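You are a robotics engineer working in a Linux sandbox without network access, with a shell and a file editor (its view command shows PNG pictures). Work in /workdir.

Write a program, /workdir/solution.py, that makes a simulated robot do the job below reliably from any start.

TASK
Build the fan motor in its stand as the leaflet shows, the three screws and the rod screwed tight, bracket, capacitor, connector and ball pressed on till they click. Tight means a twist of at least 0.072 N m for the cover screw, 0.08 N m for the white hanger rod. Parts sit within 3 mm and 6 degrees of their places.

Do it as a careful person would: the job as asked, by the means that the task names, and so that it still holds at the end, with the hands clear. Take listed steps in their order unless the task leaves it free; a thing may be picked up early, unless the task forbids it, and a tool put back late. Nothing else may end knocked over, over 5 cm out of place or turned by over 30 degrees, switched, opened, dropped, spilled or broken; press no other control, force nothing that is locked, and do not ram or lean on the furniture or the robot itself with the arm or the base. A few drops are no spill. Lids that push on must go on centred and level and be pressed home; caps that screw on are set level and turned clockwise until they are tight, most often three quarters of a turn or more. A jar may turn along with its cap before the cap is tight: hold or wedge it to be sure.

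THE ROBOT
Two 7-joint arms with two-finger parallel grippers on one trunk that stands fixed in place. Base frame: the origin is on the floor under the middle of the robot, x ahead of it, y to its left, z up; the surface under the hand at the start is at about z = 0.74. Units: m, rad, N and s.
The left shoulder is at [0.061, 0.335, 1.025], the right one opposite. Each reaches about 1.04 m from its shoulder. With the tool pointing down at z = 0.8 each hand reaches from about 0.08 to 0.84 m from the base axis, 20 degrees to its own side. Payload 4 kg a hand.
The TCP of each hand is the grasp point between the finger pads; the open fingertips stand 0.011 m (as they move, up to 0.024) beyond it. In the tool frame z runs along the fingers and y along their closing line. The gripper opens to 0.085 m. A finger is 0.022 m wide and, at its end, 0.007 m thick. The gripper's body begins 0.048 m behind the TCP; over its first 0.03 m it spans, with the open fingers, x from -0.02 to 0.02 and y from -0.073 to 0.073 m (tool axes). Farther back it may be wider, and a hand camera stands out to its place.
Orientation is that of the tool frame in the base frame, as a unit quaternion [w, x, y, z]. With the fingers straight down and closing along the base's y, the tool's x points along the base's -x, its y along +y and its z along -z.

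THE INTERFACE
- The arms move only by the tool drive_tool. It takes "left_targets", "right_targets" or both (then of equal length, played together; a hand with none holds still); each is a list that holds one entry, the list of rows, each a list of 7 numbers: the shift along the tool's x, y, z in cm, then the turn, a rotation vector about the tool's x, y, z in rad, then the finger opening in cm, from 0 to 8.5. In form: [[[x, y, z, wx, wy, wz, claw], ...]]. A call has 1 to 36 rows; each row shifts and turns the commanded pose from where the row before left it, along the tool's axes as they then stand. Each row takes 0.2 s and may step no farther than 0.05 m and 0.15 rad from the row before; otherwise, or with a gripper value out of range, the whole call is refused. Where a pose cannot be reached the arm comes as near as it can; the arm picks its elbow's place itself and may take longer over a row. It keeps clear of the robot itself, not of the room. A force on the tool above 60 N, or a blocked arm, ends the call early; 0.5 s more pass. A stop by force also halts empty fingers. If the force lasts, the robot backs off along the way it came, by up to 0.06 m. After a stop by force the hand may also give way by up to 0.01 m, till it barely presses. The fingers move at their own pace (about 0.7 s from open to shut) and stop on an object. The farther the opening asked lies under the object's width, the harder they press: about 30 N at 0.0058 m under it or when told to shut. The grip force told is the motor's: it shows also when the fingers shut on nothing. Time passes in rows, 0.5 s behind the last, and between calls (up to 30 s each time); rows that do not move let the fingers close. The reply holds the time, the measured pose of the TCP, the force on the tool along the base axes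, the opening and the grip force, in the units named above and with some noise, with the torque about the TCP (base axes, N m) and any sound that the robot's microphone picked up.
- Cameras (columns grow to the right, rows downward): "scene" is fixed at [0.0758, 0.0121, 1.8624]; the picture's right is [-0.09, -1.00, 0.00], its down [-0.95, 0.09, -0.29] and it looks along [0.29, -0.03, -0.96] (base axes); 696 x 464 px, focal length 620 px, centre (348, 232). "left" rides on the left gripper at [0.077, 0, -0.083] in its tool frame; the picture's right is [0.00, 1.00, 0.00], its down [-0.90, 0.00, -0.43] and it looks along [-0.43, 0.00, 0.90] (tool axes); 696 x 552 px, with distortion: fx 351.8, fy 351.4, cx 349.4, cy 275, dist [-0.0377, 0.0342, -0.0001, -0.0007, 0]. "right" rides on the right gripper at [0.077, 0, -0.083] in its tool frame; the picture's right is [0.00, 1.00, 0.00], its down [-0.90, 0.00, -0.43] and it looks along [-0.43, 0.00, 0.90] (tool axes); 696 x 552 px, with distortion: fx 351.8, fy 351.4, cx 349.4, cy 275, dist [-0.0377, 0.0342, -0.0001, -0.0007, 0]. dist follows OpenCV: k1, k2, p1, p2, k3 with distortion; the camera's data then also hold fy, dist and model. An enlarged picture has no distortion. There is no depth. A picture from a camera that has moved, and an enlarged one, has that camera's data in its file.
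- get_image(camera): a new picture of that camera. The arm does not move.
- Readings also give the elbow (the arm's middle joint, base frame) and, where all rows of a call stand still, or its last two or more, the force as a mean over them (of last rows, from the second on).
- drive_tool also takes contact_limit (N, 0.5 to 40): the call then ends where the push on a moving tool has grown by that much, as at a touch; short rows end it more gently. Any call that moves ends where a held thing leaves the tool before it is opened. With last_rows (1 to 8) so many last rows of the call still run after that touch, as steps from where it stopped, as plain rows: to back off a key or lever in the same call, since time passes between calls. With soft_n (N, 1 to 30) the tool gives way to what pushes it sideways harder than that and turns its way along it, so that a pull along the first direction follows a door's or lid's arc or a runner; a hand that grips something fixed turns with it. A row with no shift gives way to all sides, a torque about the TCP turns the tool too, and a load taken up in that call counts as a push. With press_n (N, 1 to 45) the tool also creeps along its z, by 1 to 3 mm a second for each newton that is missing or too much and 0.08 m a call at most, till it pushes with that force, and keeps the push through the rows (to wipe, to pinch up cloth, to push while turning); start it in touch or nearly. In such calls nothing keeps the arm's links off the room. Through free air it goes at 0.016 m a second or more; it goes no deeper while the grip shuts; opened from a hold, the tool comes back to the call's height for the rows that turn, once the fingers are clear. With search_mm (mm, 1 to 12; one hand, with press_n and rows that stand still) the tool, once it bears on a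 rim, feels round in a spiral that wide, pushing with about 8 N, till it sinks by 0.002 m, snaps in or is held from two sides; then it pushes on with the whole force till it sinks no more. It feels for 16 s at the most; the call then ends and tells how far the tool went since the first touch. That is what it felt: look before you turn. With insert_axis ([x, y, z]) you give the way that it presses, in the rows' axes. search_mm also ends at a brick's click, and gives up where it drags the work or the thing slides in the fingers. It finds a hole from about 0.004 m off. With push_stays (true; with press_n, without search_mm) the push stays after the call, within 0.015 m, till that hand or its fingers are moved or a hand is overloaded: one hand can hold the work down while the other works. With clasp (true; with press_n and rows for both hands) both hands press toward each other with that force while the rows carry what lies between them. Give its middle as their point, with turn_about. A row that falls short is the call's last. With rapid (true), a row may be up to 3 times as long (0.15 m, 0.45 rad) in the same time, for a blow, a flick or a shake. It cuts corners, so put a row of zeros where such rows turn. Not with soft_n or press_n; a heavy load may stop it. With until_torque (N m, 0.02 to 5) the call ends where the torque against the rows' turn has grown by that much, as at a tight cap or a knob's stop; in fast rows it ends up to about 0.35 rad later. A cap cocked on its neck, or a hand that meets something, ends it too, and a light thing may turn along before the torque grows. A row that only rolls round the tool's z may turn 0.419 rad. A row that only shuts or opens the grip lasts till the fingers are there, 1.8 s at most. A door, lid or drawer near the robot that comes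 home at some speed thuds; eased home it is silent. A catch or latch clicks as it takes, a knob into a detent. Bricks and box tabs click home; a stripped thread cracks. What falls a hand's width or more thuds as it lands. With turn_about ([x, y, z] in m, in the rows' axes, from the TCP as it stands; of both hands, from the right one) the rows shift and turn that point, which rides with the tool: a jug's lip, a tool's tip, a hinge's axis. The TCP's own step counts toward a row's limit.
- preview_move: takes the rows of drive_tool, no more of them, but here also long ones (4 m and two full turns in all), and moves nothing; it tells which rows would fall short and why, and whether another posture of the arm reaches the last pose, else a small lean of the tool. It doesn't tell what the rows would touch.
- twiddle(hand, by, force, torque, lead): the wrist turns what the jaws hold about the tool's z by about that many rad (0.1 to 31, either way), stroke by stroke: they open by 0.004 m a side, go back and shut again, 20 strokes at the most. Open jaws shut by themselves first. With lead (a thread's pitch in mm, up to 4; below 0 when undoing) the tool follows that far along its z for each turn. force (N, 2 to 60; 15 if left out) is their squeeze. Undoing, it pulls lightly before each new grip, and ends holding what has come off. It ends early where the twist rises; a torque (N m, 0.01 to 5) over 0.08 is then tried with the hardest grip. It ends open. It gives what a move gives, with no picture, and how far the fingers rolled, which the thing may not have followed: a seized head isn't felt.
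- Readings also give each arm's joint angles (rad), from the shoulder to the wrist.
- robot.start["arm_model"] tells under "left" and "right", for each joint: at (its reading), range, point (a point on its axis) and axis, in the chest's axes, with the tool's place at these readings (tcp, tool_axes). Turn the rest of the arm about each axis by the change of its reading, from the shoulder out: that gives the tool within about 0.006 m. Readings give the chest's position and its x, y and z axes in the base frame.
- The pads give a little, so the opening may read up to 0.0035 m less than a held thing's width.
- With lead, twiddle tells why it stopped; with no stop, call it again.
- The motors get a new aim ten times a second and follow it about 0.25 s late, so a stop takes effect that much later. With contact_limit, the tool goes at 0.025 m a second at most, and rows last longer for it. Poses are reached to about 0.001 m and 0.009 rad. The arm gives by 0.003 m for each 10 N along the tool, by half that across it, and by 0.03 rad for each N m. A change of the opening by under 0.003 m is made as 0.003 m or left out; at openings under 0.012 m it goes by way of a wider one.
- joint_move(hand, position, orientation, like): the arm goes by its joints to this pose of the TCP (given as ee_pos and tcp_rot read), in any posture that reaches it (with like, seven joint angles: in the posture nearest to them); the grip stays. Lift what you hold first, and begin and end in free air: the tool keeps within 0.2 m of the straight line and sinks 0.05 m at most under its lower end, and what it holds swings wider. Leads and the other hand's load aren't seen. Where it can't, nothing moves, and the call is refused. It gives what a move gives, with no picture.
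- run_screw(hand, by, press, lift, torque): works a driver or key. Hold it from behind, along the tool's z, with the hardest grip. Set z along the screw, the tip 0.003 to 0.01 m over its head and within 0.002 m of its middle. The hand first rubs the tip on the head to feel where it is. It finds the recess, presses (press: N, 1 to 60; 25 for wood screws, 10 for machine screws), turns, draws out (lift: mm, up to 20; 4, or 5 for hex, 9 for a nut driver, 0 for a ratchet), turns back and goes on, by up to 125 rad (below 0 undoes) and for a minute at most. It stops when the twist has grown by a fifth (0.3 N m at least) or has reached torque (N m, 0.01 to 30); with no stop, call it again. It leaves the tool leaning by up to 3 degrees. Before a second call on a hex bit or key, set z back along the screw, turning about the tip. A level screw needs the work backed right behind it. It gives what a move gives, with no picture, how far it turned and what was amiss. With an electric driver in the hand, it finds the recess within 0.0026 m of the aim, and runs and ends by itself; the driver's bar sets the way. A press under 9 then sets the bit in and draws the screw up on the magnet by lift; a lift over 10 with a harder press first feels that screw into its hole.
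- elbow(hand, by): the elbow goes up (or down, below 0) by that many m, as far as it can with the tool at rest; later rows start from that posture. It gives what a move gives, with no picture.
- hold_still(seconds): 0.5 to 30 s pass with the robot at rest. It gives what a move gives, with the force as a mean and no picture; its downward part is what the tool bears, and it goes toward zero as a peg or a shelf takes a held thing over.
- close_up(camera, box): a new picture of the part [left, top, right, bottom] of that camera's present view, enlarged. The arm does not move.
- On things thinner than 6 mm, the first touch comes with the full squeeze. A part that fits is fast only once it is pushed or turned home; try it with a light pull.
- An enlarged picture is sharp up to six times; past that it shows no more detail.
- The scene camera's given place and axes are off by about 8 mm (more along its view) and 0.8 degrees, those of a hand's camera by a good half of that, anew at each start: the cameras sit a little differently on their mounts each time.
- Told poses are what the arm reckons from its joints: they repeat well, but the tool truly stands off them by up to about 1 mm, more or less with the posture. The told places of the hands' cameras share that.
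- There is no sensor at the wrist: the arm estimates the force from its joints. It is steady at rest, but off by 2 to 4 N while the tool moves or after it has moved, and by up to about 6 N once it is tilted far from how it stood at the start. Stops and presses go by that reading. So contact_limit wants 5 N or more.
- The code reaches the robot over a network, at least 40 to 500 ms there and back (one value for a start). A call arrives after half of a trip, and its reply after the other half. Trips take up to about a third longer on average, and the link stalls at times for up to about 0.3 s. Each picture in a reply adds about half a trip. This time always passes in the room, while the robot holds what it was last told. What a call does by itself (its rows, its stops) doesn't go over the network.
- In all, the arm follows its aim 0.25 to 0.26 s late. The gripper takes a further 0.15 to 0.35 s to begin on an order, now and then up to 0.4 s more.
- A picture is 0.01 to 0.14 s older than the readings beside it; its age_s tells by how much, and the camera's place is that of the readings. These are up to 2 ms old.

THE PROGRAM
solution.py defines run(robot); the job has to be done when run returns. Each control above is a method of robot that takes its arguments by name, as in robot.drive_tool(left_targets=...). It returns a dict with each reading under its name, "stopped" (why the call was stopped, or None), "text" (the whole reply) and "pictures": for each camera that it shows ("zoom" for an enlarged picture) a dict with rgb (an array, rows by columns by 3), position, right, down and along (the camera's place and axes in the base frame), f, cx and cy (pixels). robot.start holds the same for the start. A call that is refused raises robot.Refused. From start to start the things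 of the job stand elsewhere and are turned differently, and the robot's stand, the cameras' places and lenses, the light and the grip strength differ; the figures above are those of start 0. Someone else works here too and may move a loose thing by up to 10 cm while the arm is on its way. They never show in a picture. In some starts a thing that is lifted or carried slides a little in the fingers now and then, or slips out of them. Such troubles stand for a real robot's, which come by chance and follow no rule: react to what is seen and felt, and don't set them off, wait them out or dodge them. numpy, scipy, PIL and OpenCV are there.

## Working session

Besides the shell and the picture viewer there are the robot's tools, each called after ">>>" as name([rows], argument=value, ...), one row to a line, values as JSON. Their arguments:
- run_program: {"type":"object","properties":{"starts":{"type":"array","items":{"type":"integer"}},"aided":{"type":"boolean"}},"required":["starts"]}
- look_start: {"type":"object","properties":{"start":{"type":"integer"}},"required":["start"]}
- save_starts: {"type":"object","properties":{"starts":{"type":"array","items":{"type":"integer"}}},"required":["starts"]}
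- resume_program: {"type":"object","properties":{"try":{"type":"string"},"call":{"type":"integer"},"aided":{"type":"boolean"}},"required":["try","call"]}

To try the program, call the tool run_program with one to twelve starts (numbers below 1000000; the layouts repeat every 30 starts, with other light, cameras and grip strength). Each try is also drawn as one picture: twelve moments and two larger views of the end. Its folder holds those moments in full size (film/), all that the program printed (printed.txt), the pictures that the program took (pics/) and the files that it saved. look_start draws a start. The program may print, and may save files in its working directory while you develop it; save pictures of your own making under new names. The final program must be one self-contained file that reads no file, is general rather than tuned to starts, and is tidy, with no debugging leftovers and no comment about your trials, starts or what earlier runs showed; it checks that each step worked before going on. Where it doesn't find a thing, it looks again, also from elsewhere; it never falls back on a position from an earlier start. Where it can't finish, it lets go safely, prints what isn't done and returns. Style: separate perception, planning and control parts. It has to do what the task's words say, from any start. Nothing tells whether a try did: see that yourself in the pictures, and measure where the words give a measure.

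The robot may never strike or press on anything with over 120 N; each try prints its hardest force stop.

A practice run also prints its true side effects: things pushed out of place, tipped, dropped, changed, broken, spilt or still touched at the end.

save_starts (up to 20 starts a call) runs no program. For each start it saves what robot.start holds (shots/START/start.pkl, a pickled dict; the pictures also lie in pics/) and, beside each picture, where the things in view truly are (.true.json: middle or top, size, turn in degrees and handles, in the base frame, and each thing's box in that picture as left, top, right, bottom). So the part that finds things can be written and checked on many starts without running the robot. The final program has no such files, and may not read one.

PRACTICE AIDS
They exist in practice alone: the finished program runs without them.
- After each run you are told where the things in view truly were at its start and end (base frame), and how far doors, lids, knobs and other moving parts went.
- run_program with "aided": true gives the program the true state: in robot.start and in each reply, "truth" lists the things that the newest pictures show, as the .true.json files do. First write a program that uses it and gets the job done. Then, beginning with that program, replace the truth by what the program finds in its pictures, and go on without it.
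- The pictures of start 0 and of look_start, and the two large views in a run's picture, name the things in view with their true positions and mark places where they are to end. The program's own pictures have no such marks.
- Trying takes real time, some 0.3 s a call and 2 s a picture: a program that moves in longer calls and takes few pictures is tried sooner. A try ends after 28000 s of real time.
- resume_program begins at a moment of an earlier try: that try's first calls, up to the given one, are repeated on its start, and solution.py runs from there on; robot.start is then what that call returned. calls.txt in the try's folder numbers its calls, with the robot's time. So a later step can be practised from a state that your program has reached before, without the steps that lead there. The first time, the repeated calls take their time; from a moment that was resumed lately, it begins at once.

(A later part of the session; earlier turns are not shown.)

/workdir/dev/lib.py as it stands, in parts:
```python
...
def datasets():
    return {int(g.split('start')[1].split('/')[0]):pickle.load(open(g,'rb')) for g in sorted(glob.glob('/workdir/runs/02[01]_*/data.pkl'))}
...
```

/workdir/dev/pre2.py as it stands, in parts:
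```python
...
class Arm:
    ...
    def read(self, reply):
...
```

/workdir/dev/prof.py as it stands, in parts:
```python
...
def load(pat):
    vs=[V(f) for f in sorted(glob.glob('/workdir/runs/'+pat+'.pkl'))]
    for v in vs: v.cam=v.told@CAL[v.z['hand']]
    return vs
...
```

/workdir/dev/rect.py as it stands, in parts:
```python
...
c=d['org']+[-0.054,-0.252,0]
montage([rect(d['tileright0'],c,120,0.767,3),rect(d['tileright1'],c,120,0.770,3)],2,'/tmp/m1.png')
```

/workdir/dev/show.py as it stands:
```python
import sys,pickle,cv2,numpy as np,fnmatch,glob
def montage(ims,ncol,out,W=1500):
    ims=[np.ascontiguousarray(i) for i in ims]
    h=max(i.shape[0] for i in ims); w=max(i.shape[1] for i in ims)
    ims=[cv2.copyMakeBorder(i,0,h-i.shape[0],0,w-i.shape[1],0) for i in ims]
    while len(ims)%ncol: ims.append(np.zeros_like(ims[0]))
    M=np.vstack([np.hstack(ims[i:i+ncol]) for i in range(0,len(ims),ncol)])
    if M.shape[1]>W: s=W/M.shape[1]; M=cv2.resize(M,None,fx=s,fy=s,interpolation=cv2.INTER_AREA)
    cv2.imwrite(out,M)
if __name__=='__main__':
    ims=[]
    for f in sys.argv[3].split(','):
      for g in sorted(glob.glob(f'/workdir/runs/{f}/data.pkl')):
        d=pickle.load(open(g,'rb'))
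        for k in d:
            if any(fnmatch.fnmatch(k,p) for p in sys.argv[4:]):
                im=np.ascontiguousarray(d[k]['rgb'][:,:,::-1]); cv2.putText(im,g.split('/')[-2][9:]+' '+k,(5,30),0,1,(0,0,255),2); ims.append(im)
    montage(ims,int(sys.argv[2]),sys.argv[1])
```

```bash
cd /workdir; cat src/f_control.py dev/t_collect.py dev/lib.py dev/close.py
```

```text
# ======================================================================================
# Control: the arms
# ======================================================================================

class Failure(Exception):
    """A step did not work out."""


class Linkage:
    """Kinematics of one arm."""

    def __init__(self, model, chest, side):
        self.model, self.chest, self.side = model, chest, side
        self.limits = np.array(model['range'])
        self.shoulder = chest @ np.array([*model['point'][0][:2], model['point'][1][2]])
        self.tool = Pose(model['tcp'], orthonormal(np.array(model['tool_axes']).T))

    def forward(self, joints):
        pose, points, axes = self.chest, [], []
        for at, point, axis, angle in zip(self.model['at'], self.model['point'], self.model['axis'], joints):
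            point, axis = np.array(point), unit(np.array(axis))
            points.append(pose @ point)
            axes.append(pose.R @ axis)
            pose = pose @ Pose().turned(turn(axis * (angle - at)), point)
        return pose @ self.tool, np.array(points), np.array(axes)

    def azimuth(self, point):
        return bearing_of(point - self.shoulder)

    def posture(self, goal):
        """Joint angles that reach the goal with the elbow up, or None."""
        wrist = goal.p - goal.axis * WRIST_TO_TCP
        if np.linalg.norm(wrist - self.shoulder) > ARM_REACH:
            return None
        azimuth = self.azimuth(wrist)
        roll = wrap(lean_and_bearing(goal)[1] - azimuth)
        joints = np.array([-self.side * azimuth, 0.5, 0, 1.6, 0, 1.1, -self.side * roll])
        for _ in range(25):
            pose, points, axes = self.forward(joints)
            error = np.r_[goal.p - pose.p, turn_vector(goal.R @ pose.R.T)]
            if np.linalg.norm(error) < 2 * MM:
                return joints if np.all(np.abs(joints) < self.limits[:, 1] - 0.1) else None
            jacobian = np.vstack([np.cross(axes, pose.p - points).T, axes.T]) * [1, 1, 0, 1, 1, 1, 1]
            step = np.linalg.solve(jacobian.T @ jacobian + 1e-4 * np.eye(7), jacobian.T @ error)
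            joints += step * min(1, 0.4 / np.abs(step).max())
        return None


class Link:
    """Passes calls on to the robot and keeps its latest readings."""

    def __init__(self, robot):
        self.robot, self.readings = robot, robot.start

    def act(self, control, **arguments):
        try:
            self.readings = getattr(self.robot, control)(**arguments)
        except self.robot.Refused as refusal:
            raise Failure(f'{control} was refused: {refusal}')
        return self.readings


class Hand:
    """One arm with its gripper and camera."""

    def __init__(self, link, name):
        self.link, self.name = link, name
        self.side = 1 if name == 'left' else -1
        start = link.robot.start
        chest = Pose(start['chest position'], orthonormal(np.array(start['chest axes']).T))
        self.arm = Linkage(start['arm_model'][name], chest, self.side)
        self.aim = self.pose
        self.claw = self.opening
        self.camera_error = Pose()

    def reading(self, what):
        return np.array(self.link.readings[f'{self.name}_{what}'])

    @property
    def pose(self):
        return Pose(self.reading('ee_pos'), Rotation.from_quat(np.roll(self.reading('tcp_rot'), -1)).as_matrix())

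    @property
    def opening(self):
        return float(self.reading('opening'))

    def play(self, poses, rest=0, **options):
        """Runs through the poses row by row. Tells whether the robot ended that early."""
        rows, claw = [], min(self.claw, FULL_OPENING) * 100
        for pose in poses:
            step, self.aim = self.aim.inv() @ pose, pose
            rows.append([*(step.p * 100).tolist(), *turn_vector(step.R).tolist(), claw])
        rows += [[0] * 6 + [claw]] * rest
        for first in range(0, len(rows), 36):
            targets = {f'{self.name}_targets': [rows[first:first + 36]]}
            if self.link.act('drive_tool', **targets, **options)['stopped']:
                self.aim = self.pose
                return True
        return False

    def line(self, goal, step):
        """Poses on the straight way to the goal, rolling the way that the wrist has room for."""
        (lean, bearing), (new_lean, new_bearing) = lean_and_bearing(self.aim), lean_and_bearing(goal)
        roll = wrap(new_bearing - bearing)
        if abs(roll) > 0.3:
            here, there = (self.arm.azimuth(pose.p - pose.axis * WRIST_TO_TCP) for pose in (self.aim, goal))
            roll = there + wrap(new_bearing - there) - here - wrap(bearing - here)
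        shift, tip = goal.p - self.aim.p, new_lean - lean
        count = int(np.ceil(max(np.linalg.norm(shift) / step, (abs(roll) + np.linalg.norm(tip)) / 0.14, 1)))
        weights = np.ones(count) if count < 3 else np.r_[0.4, np.ones(count), 0.4]
        return [Pose(self.aim.p + t * shift, turn(lean + t * tip) @ pointing_down(Z, bearing + t * roll).R)
                for t in np.cumsum(weights) / weights.sum()]

    def move(self, goal, step=40 * MM, rest=0):
        """A straight move through free air, in legs short enough to keep the elbow up."""
        poses = self.line(goal, step)
        legs = 1 + int(np.linalg.norm(turn_vector(self.aim.R.T @ goal.R)) / 1.2)
        for number, leg in enumerate(np.array_split(poses, legs), 1):
            if self.play(leg, rest if number == legs else 0):
                raise Failure(f'the {self.name} hand was stopped: {self.link.readings["stopped"]}')
            miss = self.aim.inv() @ self.pose
            if np.linalg.norm(miss.p) > 8 * MM or np.linalg.norm(turn_vector(miss.R)) > 0.1:
                self.aim = self.pose
                raise Failure(f'the {self.name} hand cannot reach {goal.p.round(3)}')
            self.raise_elbow()

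    def raise_elbow(self):
        wrist = self.pose.p - self.pose.axis * WRIST_TO_TCP
        sideways = unit(np.cross(Z, wrist - self.arm.shoulder))
        if abs((self.reading('elbow') - self.arm.shoulder) @ sideways) > 0.10:
            self.link.act('elbow', hand=self.name, by=0.3)

    def swing_to(self, goal):
        """A move by the joints, high above the bench, into the posture with the elbow up."""
        joints = self.arm.posture(goal)
        if joints is None:
            raise Failure(f'the {self.name} hand cannot reach {goal.p.round(3)}')
        self.link.act('joint_move', hand=self.name, position=goal.p.tolist(), like=joints.tolist(),
                      orientation=np.roll(Rotation.from_matrix(goal.R).as_quat(), 1).tolist())
        self.aim = goal if np.linalg.norm(self.pose.p - goal.p) < 3 * MM else self.pose

    def set_claw(self, opening):
        self.claw = opening
        self.play([], rest=2)

    def picture(self, point, radius):
        """An enlarged picture of what lies within the radius round the point."""
        seen = (self.pose @ CAMERA_ON_TOOL @ self.camera_error).inv() @ point
        lens = self.link.robot.start['pictures'][self.name]
        size = np.array(lens['rgb'].shape[1::-1])
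        ray = seen[:2] / seen[2]
        middle = np.array([lens['cx'], lens['cy']]) + lens['f'] * ray * (1 + lens['dist'][0] * ray @ ray)
        half = size * np.clip(radius * lens['f'] * np.linalg.norm(seen) / seen[2] ** 2 / size[1], 1 / 12, 1 / 2)
        middle = np.clip(middle, half, size - half)
        reply = self.link.robot.close_up(camera=self.name, box=np.r_[middle - half, middle + half].tolist())
        return View(reply['pictures']['zoom'], self.camera_error, self.pose, self.opening)
import pickle, time
np.set_printoptions(precision=4,suppress=True,linewidth=160)
WRIST_TO_TCP=0.3095; ARM_REACH=0.715; FULL_OPENING=0.085
CAMERA_ON_TOOL = Pose([0.077, 0, -0.083], np.array([[0, 1, 0], [-0.9028, 0, -0.43], [-0.43, 0, 0.9028]]).T)
class View:
    def __init__(s,z,err,tool,opening): s.z=dict(z); s.z['tool']=(tool.p,tool.R); s.z['opening']=opening
class Spy:
    def __init__(s,robot): s.r=robot; s.start=robot.start; s.Refused=robot.Refused; s.truth=None
    def __getattr__(s,n):
        def f(**k):
            r=getattr(s.r,n)(**k)
            if r.get('truth'): s.truth=r['truth']
            return r
        return f
def run(robot):
    t0=time.time()
    robot=Spy(robot); link=Link(robot); L,R=Hand(link,'left'),Hand(link,'right')
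    data={}; things={}
    def note(tr):
        for o in (tr['things'] if isinstance(tr,dict) else tr):
            if not any(k[0]==o['name'] and np.linalg.norm(np.array(v['centre'])-o['centre'])<0.01 for k,v in things.items()): things[(o['name'],len(things))]=o
    note(robot.start['truth'])
    def shot(h,name,p,rad):
        v=h.picture(np.array(p),rad); v.z['hand']=h.name; v.z['truth']=robot.truth; data[name]=v.z
        if robot.truth: note(robot.truth)
    def look(h,name,p,rad,height,off=0.0,db=0.0,lean=0.0):
        p=np.array(p); b=h.arm.azimuth(p)+db
        g=pointing_down(p+Z*(height-0.083)+heading(b)*(off-0.077),b)
        for l in np.arange(0,0.7,0.1):
            gg=g.turned(turn(heading(h.arm.azimuth(p)-np.pi/2)*(l+lean)),g@CAMERA_ON_TOOL.p if not lean else p)
            if h.arm.posture(gg) is not None: break
        try:
            h.move(gg,rest=2); shot(h,name,p,rad)
        except Failure as e: print(name,e)
    def park(h): h.swing_to(pointing_down([0.30,0.42*h.side,1.08],0.2*h.side))
    park(R)
    L.swing_to(pointing_down([0.44,0.10,1.12],0).turned(turn(-Y*0.3),np.array([0.44,0.1,1.12]))); L.play([],rest=2)
    shot(L,'wide',[0.50,0.08,0.75],0.22)
    c=[o for k,o in things.items() if k[0]=='upper motor cover'][0]
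    org=np.r_[np.array(c['centre'][:2])-[0.067,0.218],0]; ax=org+[0.0175,0.0077,0.781]
    data['org']=org
    for h in (L,R):
        for i,(H,off,db,lean) in enumerate([(0.26,0.05,0,0),(0.19,0.05,-1.2,0),(0.19,0.05,1.2,0),(0.2,0.05,0,0.4)]):
            look(h,f'cal{h.name}{i}',ax,0.095,H,off,db,lean)
        tiles=[(-0.08,0.2),(-0.08,0.4),(0.14,0.4),(0.14,0.2)] if h is L else [(-0.08,-0.18),(-0.08,-0.37),(0.1,-0.37),(0.1,-0.18)]
        for i,(x,y) in enumerate(tiles): look(h,f'tile{h.name}{i}',org+[x,y,0.75],0.135,0.34,0.06)
        pass
        for k,o in list(things.items()):
            p=np.array(o['centre']); rel=p-org
            if (rel[1]>0)!=(h is L): continue
            n=k[0].split()[-1]
            if n not in ('screw','capacitor','stator','spacer','bearing','connector','collar','ball','bracket','ring','cover','rod'): continue
            if 'lower' in k[0]: continue
            if n=='bearing' and abs(rel[1]-0.163)<0.01: continue
            rad={'ring':0.08,'cover':0.095,'rod':0.05,'stator':0.075,'bracket':0.055,'ball':0.04}.get(n,0.032); H=0.25 if n in('stator','rod','cover') else 0.2
            look(h,f'{n}{k[1]}a',p,rad,H,0.0)
            look(h,f'{n}{k[1]}b',p,rad,H,0.09)
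        h.move(h.aim.shifted(Z*(1.0-h.aim.p[2]))) if h.arm.posture(h.aim.shifted(Z*(1.0-h.aim.p[2]))) is not None else None
        h.move(pointing_down([0.30,0.42*h.side,1.08],0.2*h.side))
        pass
    data['things']=list(things.values())
    pickle.dump(data,open('data.pkl','wb'))
import glob,pickle,sys,time
for f in sorted(glob.glob('/workdir/src/[a-e]_*.py')): exec(compile(open(f).read(),f,'exec'))
sys.path.insert(0,'/workdir/dev')
from show import montage
np.set_printoptions(precision=2,suppress=True,linewidth=170)
def draw(v,shape,pose,im=None,col=(0,0,255),crop=None,txt=''):
    im=np.ascontiguousarray(v.rgb[:,:,::-1]).astype(np.uint8) if im is None else im
    P,_=v.outline(shape,pose)
    for u in v.project(P): cv2.circle(im,(int(u[0]*16),int(u[1]*16)),16,col,-1,cv2.LINE_AA,4)
    if crop:
        c=v.project(pose@shape.middle); h=max(40,shape.size*crop/v.pixel_size(pose.p))
        s=200/h; im=cv2.warpAffine(im,np.array([[s,0,200-s*c[0]],[0,s,200-s*c[1]]]),(400,400))
    cv2.putText(im,txt,(4,20),0,0.6,(0,255,255),2)
    return im
def datasets():
    return {int(g.split('start')[1].split('/')[0]):pickle.load(open(g,'rb')) for g in sorted(glob.glob('/workdir/runs/02[01]_*/data.pkl'))}
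CAL=pickle.load(open('/workdir/dev/cal.pkl','rb')) if glob.glob('/workdir/dev/cal.pkl') else {}
NAMES={'ball bearing':BEARING,'rotor ring':RING,'wound stator':STATOR,'brass spacer':SPACER,'upper motor cover':UPPER_COVER,'black collar':COLLAR,'white bell cover':BELL,'cover screw':SCREW,'clip bracket':BRACKET,'black box capacitor':CAPACITOR,'blue connector':CONNECTOR,'white hanger rod':ROD,'black hanger ball':BALL,'yellow screwdriver':DRIVER}
def cams(s,d):
    out={}
    for h in ('left','right'):
        e=Pose(*CAL[s,h]); v=View(d['cal'+h+'0'],e)
        w=np.median(sample(v.rgb,v.project(d['org']+[.0178,.007,.781]+band(0,65.5))[None])[0],0); out[h]=(e,w/w[1])
    return out
def bbox_mid(t):
    P=t.pose@t.shape.skin; return t.middle
exec(open('/workdir/dev/lib.py').read())
import collections
want=sys.argv[1].split(','); ims=[]; Q=collections.defaultdict(list)
for s,d in datasets().items():
    if s in(23,26,28): continue
    C=cams(s,d)
    for i,o in enumerate(d['things']):
        n=o['name'].split()[-1]; sh=NAMES.get(o['name'])
        if sh is None or sh.name.split()[-1] not in want: continue
        ks=[k for k in (f'{n}{i}a',f'{n}{i}b') if k in d]
        if not ks: continue
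        vs=[View(d[k],*C[d[k]['hand']]) for k in ks]; c=np.array(o['centre']); t0=time.time()
        if sh is UPPER_COVER: c=c-[.01,0,0]
        hyp=[settle(sh,p,vs[:1],2*MM) for p in sightings(vs[0],sh,0.748,2,(c,15*MM))]
        if not hyp: print(s,ks,'none'); continue
        hyp=[settle(sh,h.pose,vs,3*MM) for h in hyp]
        b=max(hyp,key=lambda t:t.quality); e=(b.middle-c)*1e3
        bad=np.abs(e).max()>2.2 or abs(b.pose.tilt/DEG-o['tilt'])>2.5 or b.quality<0.5
        Q[sh.name].append((b.quality,*e,b.pose.tilt/DEG-o['tilt'],time.time()-t0))
        if bad:
            print(s,ks[0],'q %.2f'%b.quality,[round(float(v.edge_score(sh,b.pose)[0]),2) for v in vs],[round(float(v.paint_score(sh,b.pose)[0]),2) for v in vs],'err',e,'tilt %.1f/%d'%(b.pose.tilt/DEG,o['tilt']))
            ims+=[draw(v,sh,b.pose,crop=1.5,txt=f'{s} {k}') for v,k in zip(vs,ks)]
for k,v in Q.items(): v=np.array(v); print(k,len(v),'median',np.median(v,0),'min q %.2f'%v[:,0].min(),'sd',v.std(0))
if ims: montage(ims[:24],6,'/tmp/m1.png')
```

```bash
cd /workdir; ls; ls shots/2; ls shots/2/pics; python3 - <<'E'
import json
d=json.load(open('shots/2/pics/000_scene.true.json'))
t=d['things'] if isinstance(d,dict) else d
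print(type(d), d.keys() if isinstance(d,dict) else '')
for o in t: print(o)
E
```

```text
dev
mont.py
pics
runs
shots
solution.py
src
start0
tab.py
tab.txt
tab2.py
pics
start.pkl
000_left.json
000_left.png
000_left.true.json
000_right.json
000_right.png
000_right.true.json
000_scene.json
000_scene.png
000_scene.true.json
<class 'dict'> dict_keys(['time_s', 'things'])
{'name': 'ball bearing', 'centre': [0.438, 0.263, 0.753], 'size': [0.035, 0.035, 0.011], 'yaw': -90.0, 'tilt': 0, 'foot_top_z': [0.748, 0.759], 'box': [363, 289, 384, 308]}
{'name': 'rotor ring', 'centre': [0.503, 0.483, 0.755], 'size': [0.124, 0.124, 0.014], 'yaw': -90.0, 'tilt': 0, 'foot_top_z': [0.748, 0.762], 'box': [223, 334, 305, 407]}
{'name': 'wound stator', 'centre': [0.733, 0.475, 0.796], 'size': [0.1, 0.1, 0.104], 'yaw': 114.0, 'tilt': 29, 'foot_top_z': [0.717, 0.876], 'box': [137, 260, 196, 324]}
{'name': 'brass spacer', 'centre': [0.397, 0.471, 0.75], 'size': [0.022, 0.021, 0.01], 'yaw': -136.0, 'tilt': 33, 'foot_top_z': [0.738, 0.762], 'box': [318, 390, 334, 406]}
{'name': 'ball bearing', 'centre': [0.438, 0.333, 0.753], 'size': [0.035, 0.035, 0.011], 'yaw': -90.0, 'tilt': 0, 'foot_top_z': [0.748, 0.759], 'box': [342, 314, 363, 334]}
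{'name': 'upper motor cover', 'centre': [0.617, 0.318, 0.766], 'size': [0.154, 0.154, 0.037], 'yaw': -90.0, 'tilt': 0, 'foot_top_z': [0.748, 0.785], 'box': [240, 253, 322, 318]}
{'name': 'black collar', 'centre': [0.413, -0.073, 0.757], 'size': [0.022, 0.021, 0.018], 'yaw': 139.0, 'tilt': 0, 'foot_top_z': [0.748, 0.766], 'box': [457, 200, 468, 212]}
{'name': 'white bell cover', 'centre': [0.663, -0.078, 0.783], 'size': [0.11, 0.11, 0.07], 'yaw': -90.0, 'tilt': 0, 'foot_top_z': [0.748, 0.818], 'box': [341, 144, 388, 187]}
{'name': 'cover screw', 'centre': [0.551, -0.142, 0.752], 'size': [0.009, 0.009, 0.02], 'yaw': 83.0, 'tilt': 81, 'foot_top_z': [0.745, 0.758]}
{'name': 'cover screw', 'centre': [0.422, -0.226, 0.752], 'size': [0.009, 0.009, 0.02], 'yaw': -91.0, 'tilt': 81, 'foot_top_z': [0.745, 0.758]}
{'name': 'cover screw', 'centre': [0.443, -0.199, 0.752], 'size': [0.009, 0.009, 0.02], 'yaw': -3.0, 'tilt': 81, 'foot_top_z': [0.745, 0.758]}
{'name': 'clip bracket', 'centre': [0.563, -0.068, 0.755], 'size': [0.076, 0.04, 0.014], 'yaw': -90.0, 'tilt': 0, 'foot_top_z': [0.748, 0.762], 'box': [384, 176, 415, 200]}
{'name': 'black box capacitor', 'centre': [0.443, -0.252, 0.756], 'size': [0.016, 0.034, 0.026], 'yaw': 84.0, 'tilt': 90, 'foot_top_z': [0.748, 0.764], 'box': [472, 158, 490, 172]}
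{'name': 'blue connector', 'centre': [0.567, -0.3, 0.757], 'size': [0.016, 0.028, 0.018], 'yaw': -88.0, 'tilt': 0, 'foot_top_z': [0.748, 0.766], 'box': [435, 136, 448, 147]}
{'name': 'white hanger rod', 'centre': [0.678, -0.183, 0.807], 'size': [0.028, 0.028, 0.118], 'yaw': -90.0, 'tilt': 0, 'foot_top_z': [0.748, 0.866], 'box': [376, 108, 387, 154]}
{'name': 'black hanger ball', 'centre': [0.639, -0.287, 0.759], 'size': [0.047, 0.047, 0.022], 'yaw': 11.0, 'tilt': 0, 'foot_top_z': [0.748, 0.77], 'box': [405, 127, 424, 142]}
```

View /workdir/start0/pics/000_scene.png

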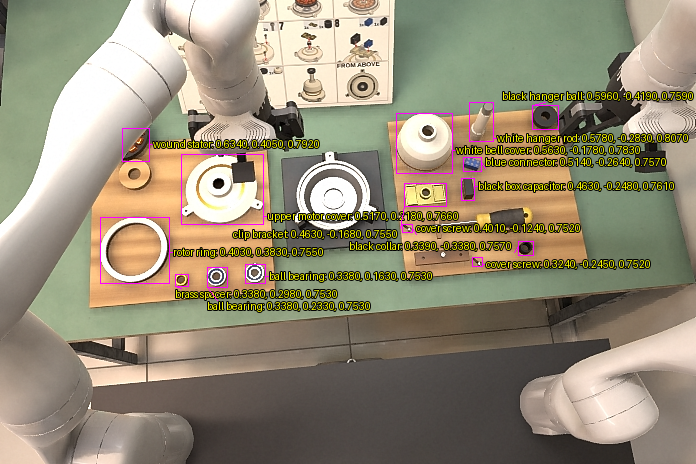

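```bash
cd /workdir; cat tab2.py; python3 tab2.py | cut -c1-330
```

```text
import json,numpy as np,collections
rows=collections.defaultdict(list)
for s in range(30):
    t=json.load(open(f'shots/{s}/pics/000_scene.true.json'))['things']
    b=min([o for o in t if o['name']=='white bell cover'],key=lambda o:o['centre'][1])
    c=[o for o in t if o['name']=='upper motor cover'][0]
    org=np.array(c['centre'][:2])-[0.067,0.218]
    rows['org'].append(f'{s}:({org[0]:.3f},{org[1]:.3f}) n={len(t)}')
    for o in t:
        p=np.array(o['centre'][:2])-org
        rows[o['name']].append(f"{s}:({p[0]*1e3:.0f},{p[1]*1e3:.0f},{o['centre'][2]*1e3:.0f},y{o['yaw']:.0f},t{o['tilt']})")
for k,v in rows.items():
    print(k); print('  ',' '.join(v))
org
   0:(0.450,0.000) n=16 1:(0.550,0.150) n=16 2:(0.550,0.100) n=16 3:(0.550,0.000) n=16 4:(0.400,0.000) n=16 5:(0.500,0.050) n=16 6:(0.450,-0.050) n=16 7:(0.450,0.150) n=16 8:(0.400,0.050) n=16 9:(0.400,0.100) n=16 10:(0.550,0.100) n=16 11:(0.550,0.000) n=16 12:(0.500,0.000) n=16 13:(0.550,0.050) n=16 14:(0.500,0.050) n=16 15:(0.
ball bearing
   0:(-112,163,753,y-90,t0) 0:(-112,233,753,y-90,t0) 1:(-112,163,753,y-90,t0) 1:(-112,233,753,y-90,t0) 2:(-112,163,753,y-90,t0) 2:(-112,233,753,y-90,t0) 3:(-112,163,753,y-90,t0) 3:(-112,233,753,y-90,t0) 4:(-112,163,753,y-90,t0) 4:(-112,233,753,y-90,t0) 5:(-112,163,753,y-90,t0) 5:(-112,233,753,y-90,t0) 6:(-112,163,753,y-90,t0) 6:
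rotor ring
   0:(-47,383,755,y-90,t0) 1:(-47,383,755,y-90,t0) 2:(-47,383,755,y-90,t0) 3:(-47,383,755,y-90,t0) 4:(-47,383,755,y-90,t0) 5:(-47,383,755,y-90,t0) 6:(-47,383,755,y-90,t0) 7:(-47,383,755,y-90,t0) 8:(-47,383,755,y-90,t0) 9:(-47,383,755,y-90,t0) 10:(-47,383,755,y-90,t0) 11:(-47,383,755,y-90,t0) 12:(-47,383,755,y-90,t0) 13:(-47,383,
wound stator
   0:(184,405,792,y64,t0) 1:(103,383,802,y-90,t0) 2:(183,375,796,y114,t29) 3:(182,406,792,y-111,t0) 4:(217,417,792,y-180,t0) 5:(238,347,792,y-175,t0) 6:(103,383,802,y-90,t0) 7:(187,402,796,y162,t29) 8:(182,413,792,y-88,t0) 9:(103,383,802,y-90,t0) 10:(159,416,800,y-68,t2) 11:(103,383,802,y-90,t0) 12:(172,410,800,y-156,t0) 13:(103
brass spacer
   0:(-112,298,753,y-90,t0) 1:(-161,363,745,y-25,t0) 2:(-153,371,750,y-136,t33) 3:(-137,401,753,y99,t0) 4:(-112,298,753,y-90,t0) 5:(-112,298,753,y-90,t0) 7:(-112,298,753,y-90,t0) 8:(-112,298,753,y-90,t0) 9:(-112,298,753,y-90,t0) 10:(-112,298,753,y-90,t0) 11:(-112,298,753,y-90,t0) 12:(-72,482,745,y2,t0) 13:(-112,298,753,y-90,t0) 
upper motor cover
   0:(67,218,766,y-90,t0) 1:(67,218,766,y-90,t0) 2:(67,218,766,y-90,t0) 3:(67,218,766,y-90,t0) 4:(67,218,766,y-90,t0) 5:(67,218,766,y-90,t0) 6:(67,218,766,y-90,t0) 7:(67,218,766,y-90,t0) 8:(67,218,766,y-90,t0) 9:(67,218,766,y-90,t0) 10:(67,218,766,y-90,t0) 11:(67,218,766,y-90,t0) 12:(67,218,766,y-90,t0) 13:(67,218,766,y-90,t0) 1
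black collar
   0:(-111,-338,757,y119,t0) 1:(-129,-335,757,y21,t0) 2:(-137,-173,757,y139,t0) 3:(-112,-283,757,y-90,t0) 4:(-112,-283,757,y-90,t0) 5:(-125,-370,757,y172,t0) 6:(-117,-365,757,y94,t0) 7:(-105,-316,757,y-69,t0) 8:(-103,-348,757,y-35,t0) 9:(-127,-258,757,y-35,t0) 10:(10,-146,757,y-159,t0) 11:(-111,-256,757,y0,t0) 12:(-112,-309,757,
white bell cover
   0:(113,-178,783,y-90,t0) 1:(113,-178,783,y-90,t0) 2:(113,-178,783,y-90,t0) 3:(113,-178,783,y-90,t0) 4:(113,-178,783,y-90,t0) 5:(113,-178,783,y-90,t0) 6:(113,-178,783,y-90,t0) 7:(113,-178,783,y-90,t0) 8:(113,-178,783,y-90,t0) 9:(113,-178,783,y-90,t0) 10:(113,-178,783,y-90,t0) 11:(113,-178,783,y-90,t0) 12:(113,-178,783,y-90,t0)
cover screw
   0:(-49,-124,752,y44,t81) 0:(-112,-183,758,y-90,t0) 0:(-126,-245,752,y39,t81) 1:(-92,-321,752,y-155,t81) 1:(-120,-122,751,y-38,t81) 1:(-104,-382,752,y-151,t81) 2:(1,-242,752,y83,t81) 2:(-128,-326,752,y-91,t81) 2:(-107,-299,752,y-3,t81) 3:(-112,-148,758,y-90,t0) 3:(-95,-382,752,y-157,t81) 3:(-112,-218,758,y-90,t0) 4:(-95,-248,7
clip bracket
   0:(13,-168,755,y-90,t0) 1:(13,-168,755,y-90,t0) 2:(13,-168,755,y-90,t0) 3:(7,-184,755,y93,t0) 4:(13,-168,755,y-90,t0) 5:(13,-168,755,y-90,t0) 6:(13,-168,755,y-90,t0) 7:(13,-168,755,y-90,t0) 8:(13,-168,755,y-90,t0) 9:(13,-168,755,y-90,t0) 10:(-137,-341,755,y13,t0) 11:(13,-168,755,y-90,t0) 12:(13,-168,755,y-90,t0) 13:(13,-168,7
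black box capacitor
   0:(13,-248,761,y-90,t0) 1:(13,-248,761,y-90,t0) 2:(-107,-352,756,y84,t90) 3:(-60,-120,756,y88,t90) 4:(2,-257,756,y-118,t90) 5:(13,-248,761,y-90,t0) 6:(-122,-257,756,y4,t90) 7:(-101,-374,756,y-6,t90) 8:(13,-248,761,y-90,t0) 9:(-4,-241,756,y61,t90) 10:(12,-235,756,y99,t90) 11:(-120,-103,753,y90,t67) 12:(25,-244,756,y31,t90) 13:
blue connector
   0:(64,-264,757,y-25,t0) 1:(-47,-401,757,y15,t0) 2:(17,-400,757,y-88,t0) 3:(0,-367,757,y93,t0) 4:(14,-412,757,y113,t0) 5:(28,-354,757,y157,t0) 6:(49,-348,757,y32,t0) 7:(82,-406,757,y29,t0) 8:(64,-279,757,y89,t0) 9:(-45,-399,757,y75,t0) 10:(21,-354,757,y-141,t0) 11:(72,-269,757,y112,t0) 12:(138,-372,757,y-116,t0) 13:(45,-366,75
white hanger rod
   0:(128,-283,807,y-90,t0) 1:(128,-283,807,y-90,t0) 2:(128,-283,807,y-90,t0) 3:(128,-283,807,y-90,t0) 4:(128,-283,807,y-90,t0) 5:(128,-283,807,y-90,t0) 6:(128,-283,807,y-90,t0) 7:(128,-283,807,y-90,t0) 8:(128,-283,807,y-90,t0) 9:(128,-283,807,y-90,t0) 10:(128,-283,807,y-90,t0) 11:(128,-283,807,y-90,t0) 12:(128,-283,807,y-90,t0)
black hanger ball
   0:(146,-419,759,y-119,t0) 1:(12,-372,759,y50,t0) 2:(89,-387,759,y11,t0) 3:(28,-315,759,y-176,t0) 4:(121,-352,759,y60,t0) 5:(-27,-416,759,y26,t0) 6:(112,-369,759,y-110,t0) 7:(24,-408,759,y-93,t0) 8:(-42,-398,759,y-108,t0) 9:(137,-346,759,y52,t0) 10:(98,-378,759,y-72,t0) 11:(150,-383,759,y-150,t0) 12:(76,-399,759,y-70,t0) 13:(1
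lower motor cover
   6:(27,7,766,y-90,t0) 7:(27,7,766,y-90,t0) 8:(27,7,766,y-90,t0) 23:(27,7,766,y-90,t0)
motor parts board
   16:(13,298,750,y-90,t0)
yellow screwdriver
   16:(-54,-252,768,y90,t2)
```

```bash
cd /workdir; python3 tab2.py | awk 'NR%2==1{n=$0} NR%2==0{ if (n ~ /org|bearing|stator|spacer|screw$|capacitor|bracket/) print n": "$0}' | sed -e 's/,y-90,t0//g' -e 's/ n=1[0-9]//g' -e 's/[0-9]*:(-112,163,753) //g; s/[0-9]*:(-112,233,753) *//g; s/[0-9]*:(13,-168,755) *//g; s/[0-9]*:(-112,298,753) *//g; s/[0-9]*:(13,-248,761) *//g; s/[0-9]*:(103,383,802) *//g'
```

```text
org:    0:(0.450,0.000) 1:(0.550,0.150) 2:(0.550,0.100) 3:(0.550,0.000) 4:(0.400,0.000) 5:(0.500,0.050) 6:(0.450,-0.050) 7:(0.450,0.150) 8:(0.400,0.050) 9:(0.400,0.100) 10:(0.550,0.100) 11:(0.550,0.000) 12:(0.500,0.000) 13:(0.550,0.050) 14:(0.500,0.050) 15:(0.550,0.150) 16:(0.450,0.100) 17:(0.600,0.100) 18:(0.500,0.150) 19:(0.550,0.100) 20:(0.500,0.000) 21:(0.550,0.000) 22:(0.550,0.000) 23:(0.450,-0.050) 24:(0.550,0.150) 25:(0.450,0.100) 26:(0.400,0.150) 27:(0.550,0.000) 28:(0.400,0.100) 29:(0.500,0.000)
ball bearing:    7:(-154,382,751,y124,t21) 8:(-154,419,751,y159,t22) 11:(-154,391,751,y-81,t22) 13:(-162,386,750,y-10,t15) 14:(-2,480,750,y-103,t17) 16:(-156,376,751,y-157,t20) 22:(-141,397,753,y180,t0) 
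wound stator:    0:(184,405,792,y64,t0) 2:(183,375,796,y114,t29) 3:(182,406,792,y-111,t0) 4:(217,417,792,y-180,t0) 5:(238,347,792,y-175,t0) 7:(187,402,796,y162,t29) 8:(182,413,792,y-88,t0) 10:(159,416,800,y-68,t2) 12:(172,410,800,y-156,t0) 14:(184,408,792,y-57,t0) 15:(171,402,800,y150,t0) 16:(187,417,792,y49,t0) 18:(181,393,797,y143,t29) 19:(188,381,796,y95,t29) 21:(181,395,792,y-153,t0) 23:(184,382,792,y-10,t0) 24:(222,395,792,y-138,t0) 26:(186,384,792,y11,t0) 
brass spacer:    1:(-161,363,745,y-25,t0) 2:(-153,371,750,y-136,t33) 3:(-137,401,753,y99,t0) 12:(-72,482,745,y2,t0) 14:(-136,358,753,y119,t0) 15:(-144,381,753,y-153,t0) 17:(86,482,745,y133,t0) 18:(2,481,745,y75,t0) 19:(-154,367,750,y126,t31) 22:(30,482,745,y-93,t0) 23:(-12,474,750,y64,t33) 25:(-157,366,749,y98,t24) 28:(3,474,750,y155,t35) 29:(108,482,745,y1,t0)
cover screw:    0:(-49,-124,752,y44,t81) 0:(-112,-183,758) 0:(-126,-245,752,y39,t81) 1:(-92,-321,752,y-155,t81) 1:(-120,-122,751,y-38,t81) 1:(-104,-382,752,y-151,t81) 2:(1,-242,752,y83,t81) 2:(-128,-326,752,y-91,t81) 2:(-107,-299,752,y-3,t81) 3:(-112,-148,758) 3:(-95,-382,752,y-157,t81) 3:(-112,-218,758) 4:(-95,-248,752,y66,t81) 4:(-112,-183,758) 4:(-112,-218,758) 5:(-112,-148,758) 5:(-112,-183,758) 5:(-91,-318,752,y-52,t81) 6:(-112,-148,758) 6:(-79,-386,752,y-144,t81) 6:(-108,-309,752,y-147,t81) 7:(-112,-148,758) 7:(25,-244,752,y-177,t81) 8:(-128,-308,752,y138,t81) 8:(-138,-248,752,y125,t81) 9:(-95,-351,752,y-106,t81) 9:(-112,-183,758) 9:(-116,-375,752,y-167,t81) 10:(-112,-148,758) 10:(-112,-278,752,y69,t81) 10:(-124,-118,752,y-2,t81) 11:(-112,-148,758) 11:(-69,-129,751,y65,t81) 11:(-1,-231,751,y55,t81) 12:(-112,-148,758) 12:(-136,-362,752,y-137,t81) 12:(-95,-254,752,y-57,t81) 13:(-112,-148,758) 13:(-133,-263,752,y0,t81) 13:(-123,-341,752,y153,t81) 14:(44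,-184,751,y-15,t81) 14:(-19,-259,751,y-167,t81) 14:(-11,-162,751,y164,t81) 15:(-112,-148,758) 15:(-102,-254,752,y-106,t81) 15:(11,-123,752,y61,t81) 16:(-100,-118,752,y166,t81) 17:(-131,-251,752,y-169,t81) 17:(-76,-129,751,y79,t81) 17:(-115,-116,751,y48,t77) 18:(-105,-292,752,y-30,t81) 18:(-123,-315,752,y-13,t81) 18:(-81,-384,752,y-48,t81) 19:(-94,-344,751,y-133,t81) 19:(-119,-341,751,y-121,t81) 19:(-71,-122,751,y151,t81) 20:(-112,-148,758) 20:(-96,-344,752,y-153,t81) 20:(-91,-302,752,y65,t81) 21:(-117,-333,752,y90,t81) 21:(-112,-183,758) 21:(-96,-387,752,y-157,t81) 22:(-126,-286,752,y-68,t81) 22:(-102,-286,752,y-79,t81) 22:(29,-259,752,y48,t81) 23:(-62,-130,751,y157,t81) 23:(-95,-117,751,y120,t78) 24:(-112,-148,758) 24:(-115,-276,752,y-153,t81) 24:(-112,-218,758) 25:(-106,-382,752,y-99,t81) 25:(-95,-251,752,y-176,t81) 25:(-112,-218,758) 26:(-133,-348,752,y34,t81) 26:(-92,-324,752,y70,t81) 26:(-112,-218,758) 27:(-137,-277,752,y175,t81) 27:(-109,-256,752,y36,t81) 27:(-63,-130,751,y-149,t81) 28:(-69,-127,752,y163,t81) 28:(-89,-262,752,y5,t81) 28:(-112,-218,758) 29:(-96,-329,752,y179,t81) 29:(-73,-131,751,y-18,t81) 29:(-112,-218,758)
clip bracket:    3:(7,-184,755,y93,t0) 10:(-137,-341,755,y13,t0) 14:(-106,-332,755,y86,t0) 15:(-127,-348,755,y-137,t0) 
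black box capacitor:    2:(-107,-352,756,y84,t90) 3:(-60,-120,756,y88,t90) 4:(2,-257,756,y-118,t90) 6:(-122,-257,756,y4,t90) 7:(-101,-374,756,y-6,t90) 9:(-4,-241,756,y61,t90) 10:(12,-235,756,y99,t90) 11:(-120,-103,753,y90,t67) 12:(25,-244,756,y31,t90) 14:(46,-145,756,y142,t90) 15:(19,-203,756,y-132,t90) 16:(-7,-238,756,y-103,t90) 20:(-102,-248,756,y80,t90) 22:(-107,-252,756,y71,t90) 26:(-78,-386,756,y112,t90) 
```

```bash
cd /workdir; python3 - <<'E'
exec(open('/workdir/dev/lib.py').read())
D=datasets()
ims=[]
for s in (2,11,7,19):
    d=D[s]
    for k in ('tileright0','tileright1','tileleft2'):
        im=np.ascontiguousarray(d[k]['rgb'][:,:,::-1]); print(im.shape)
        cv2.putText(im,f'{s} {k}',(4,20),0,0.7,(0,255,255),2); ims.append(cv2.resize(im,None,fx=0.6,fy=0.6,interpolation=cv2.INTER_AREA))
cv2.imwrite('/tmp/m1.png',np.vstack([np.hstack(ims[i:i+3]) for i in range(0,12,3)]))
E
```

```text
(549, 696, 3)
(549, 696, 3)
(549, 696, 3)
(549, 696, 3)
(549, 696, 3)
(549, 696, 3)
(549, 696, 3)
(549, 696, 3)
(549, 696, 3)
(549, 696, 3)
(549, 696, 3)
(549, 696, 3)
```

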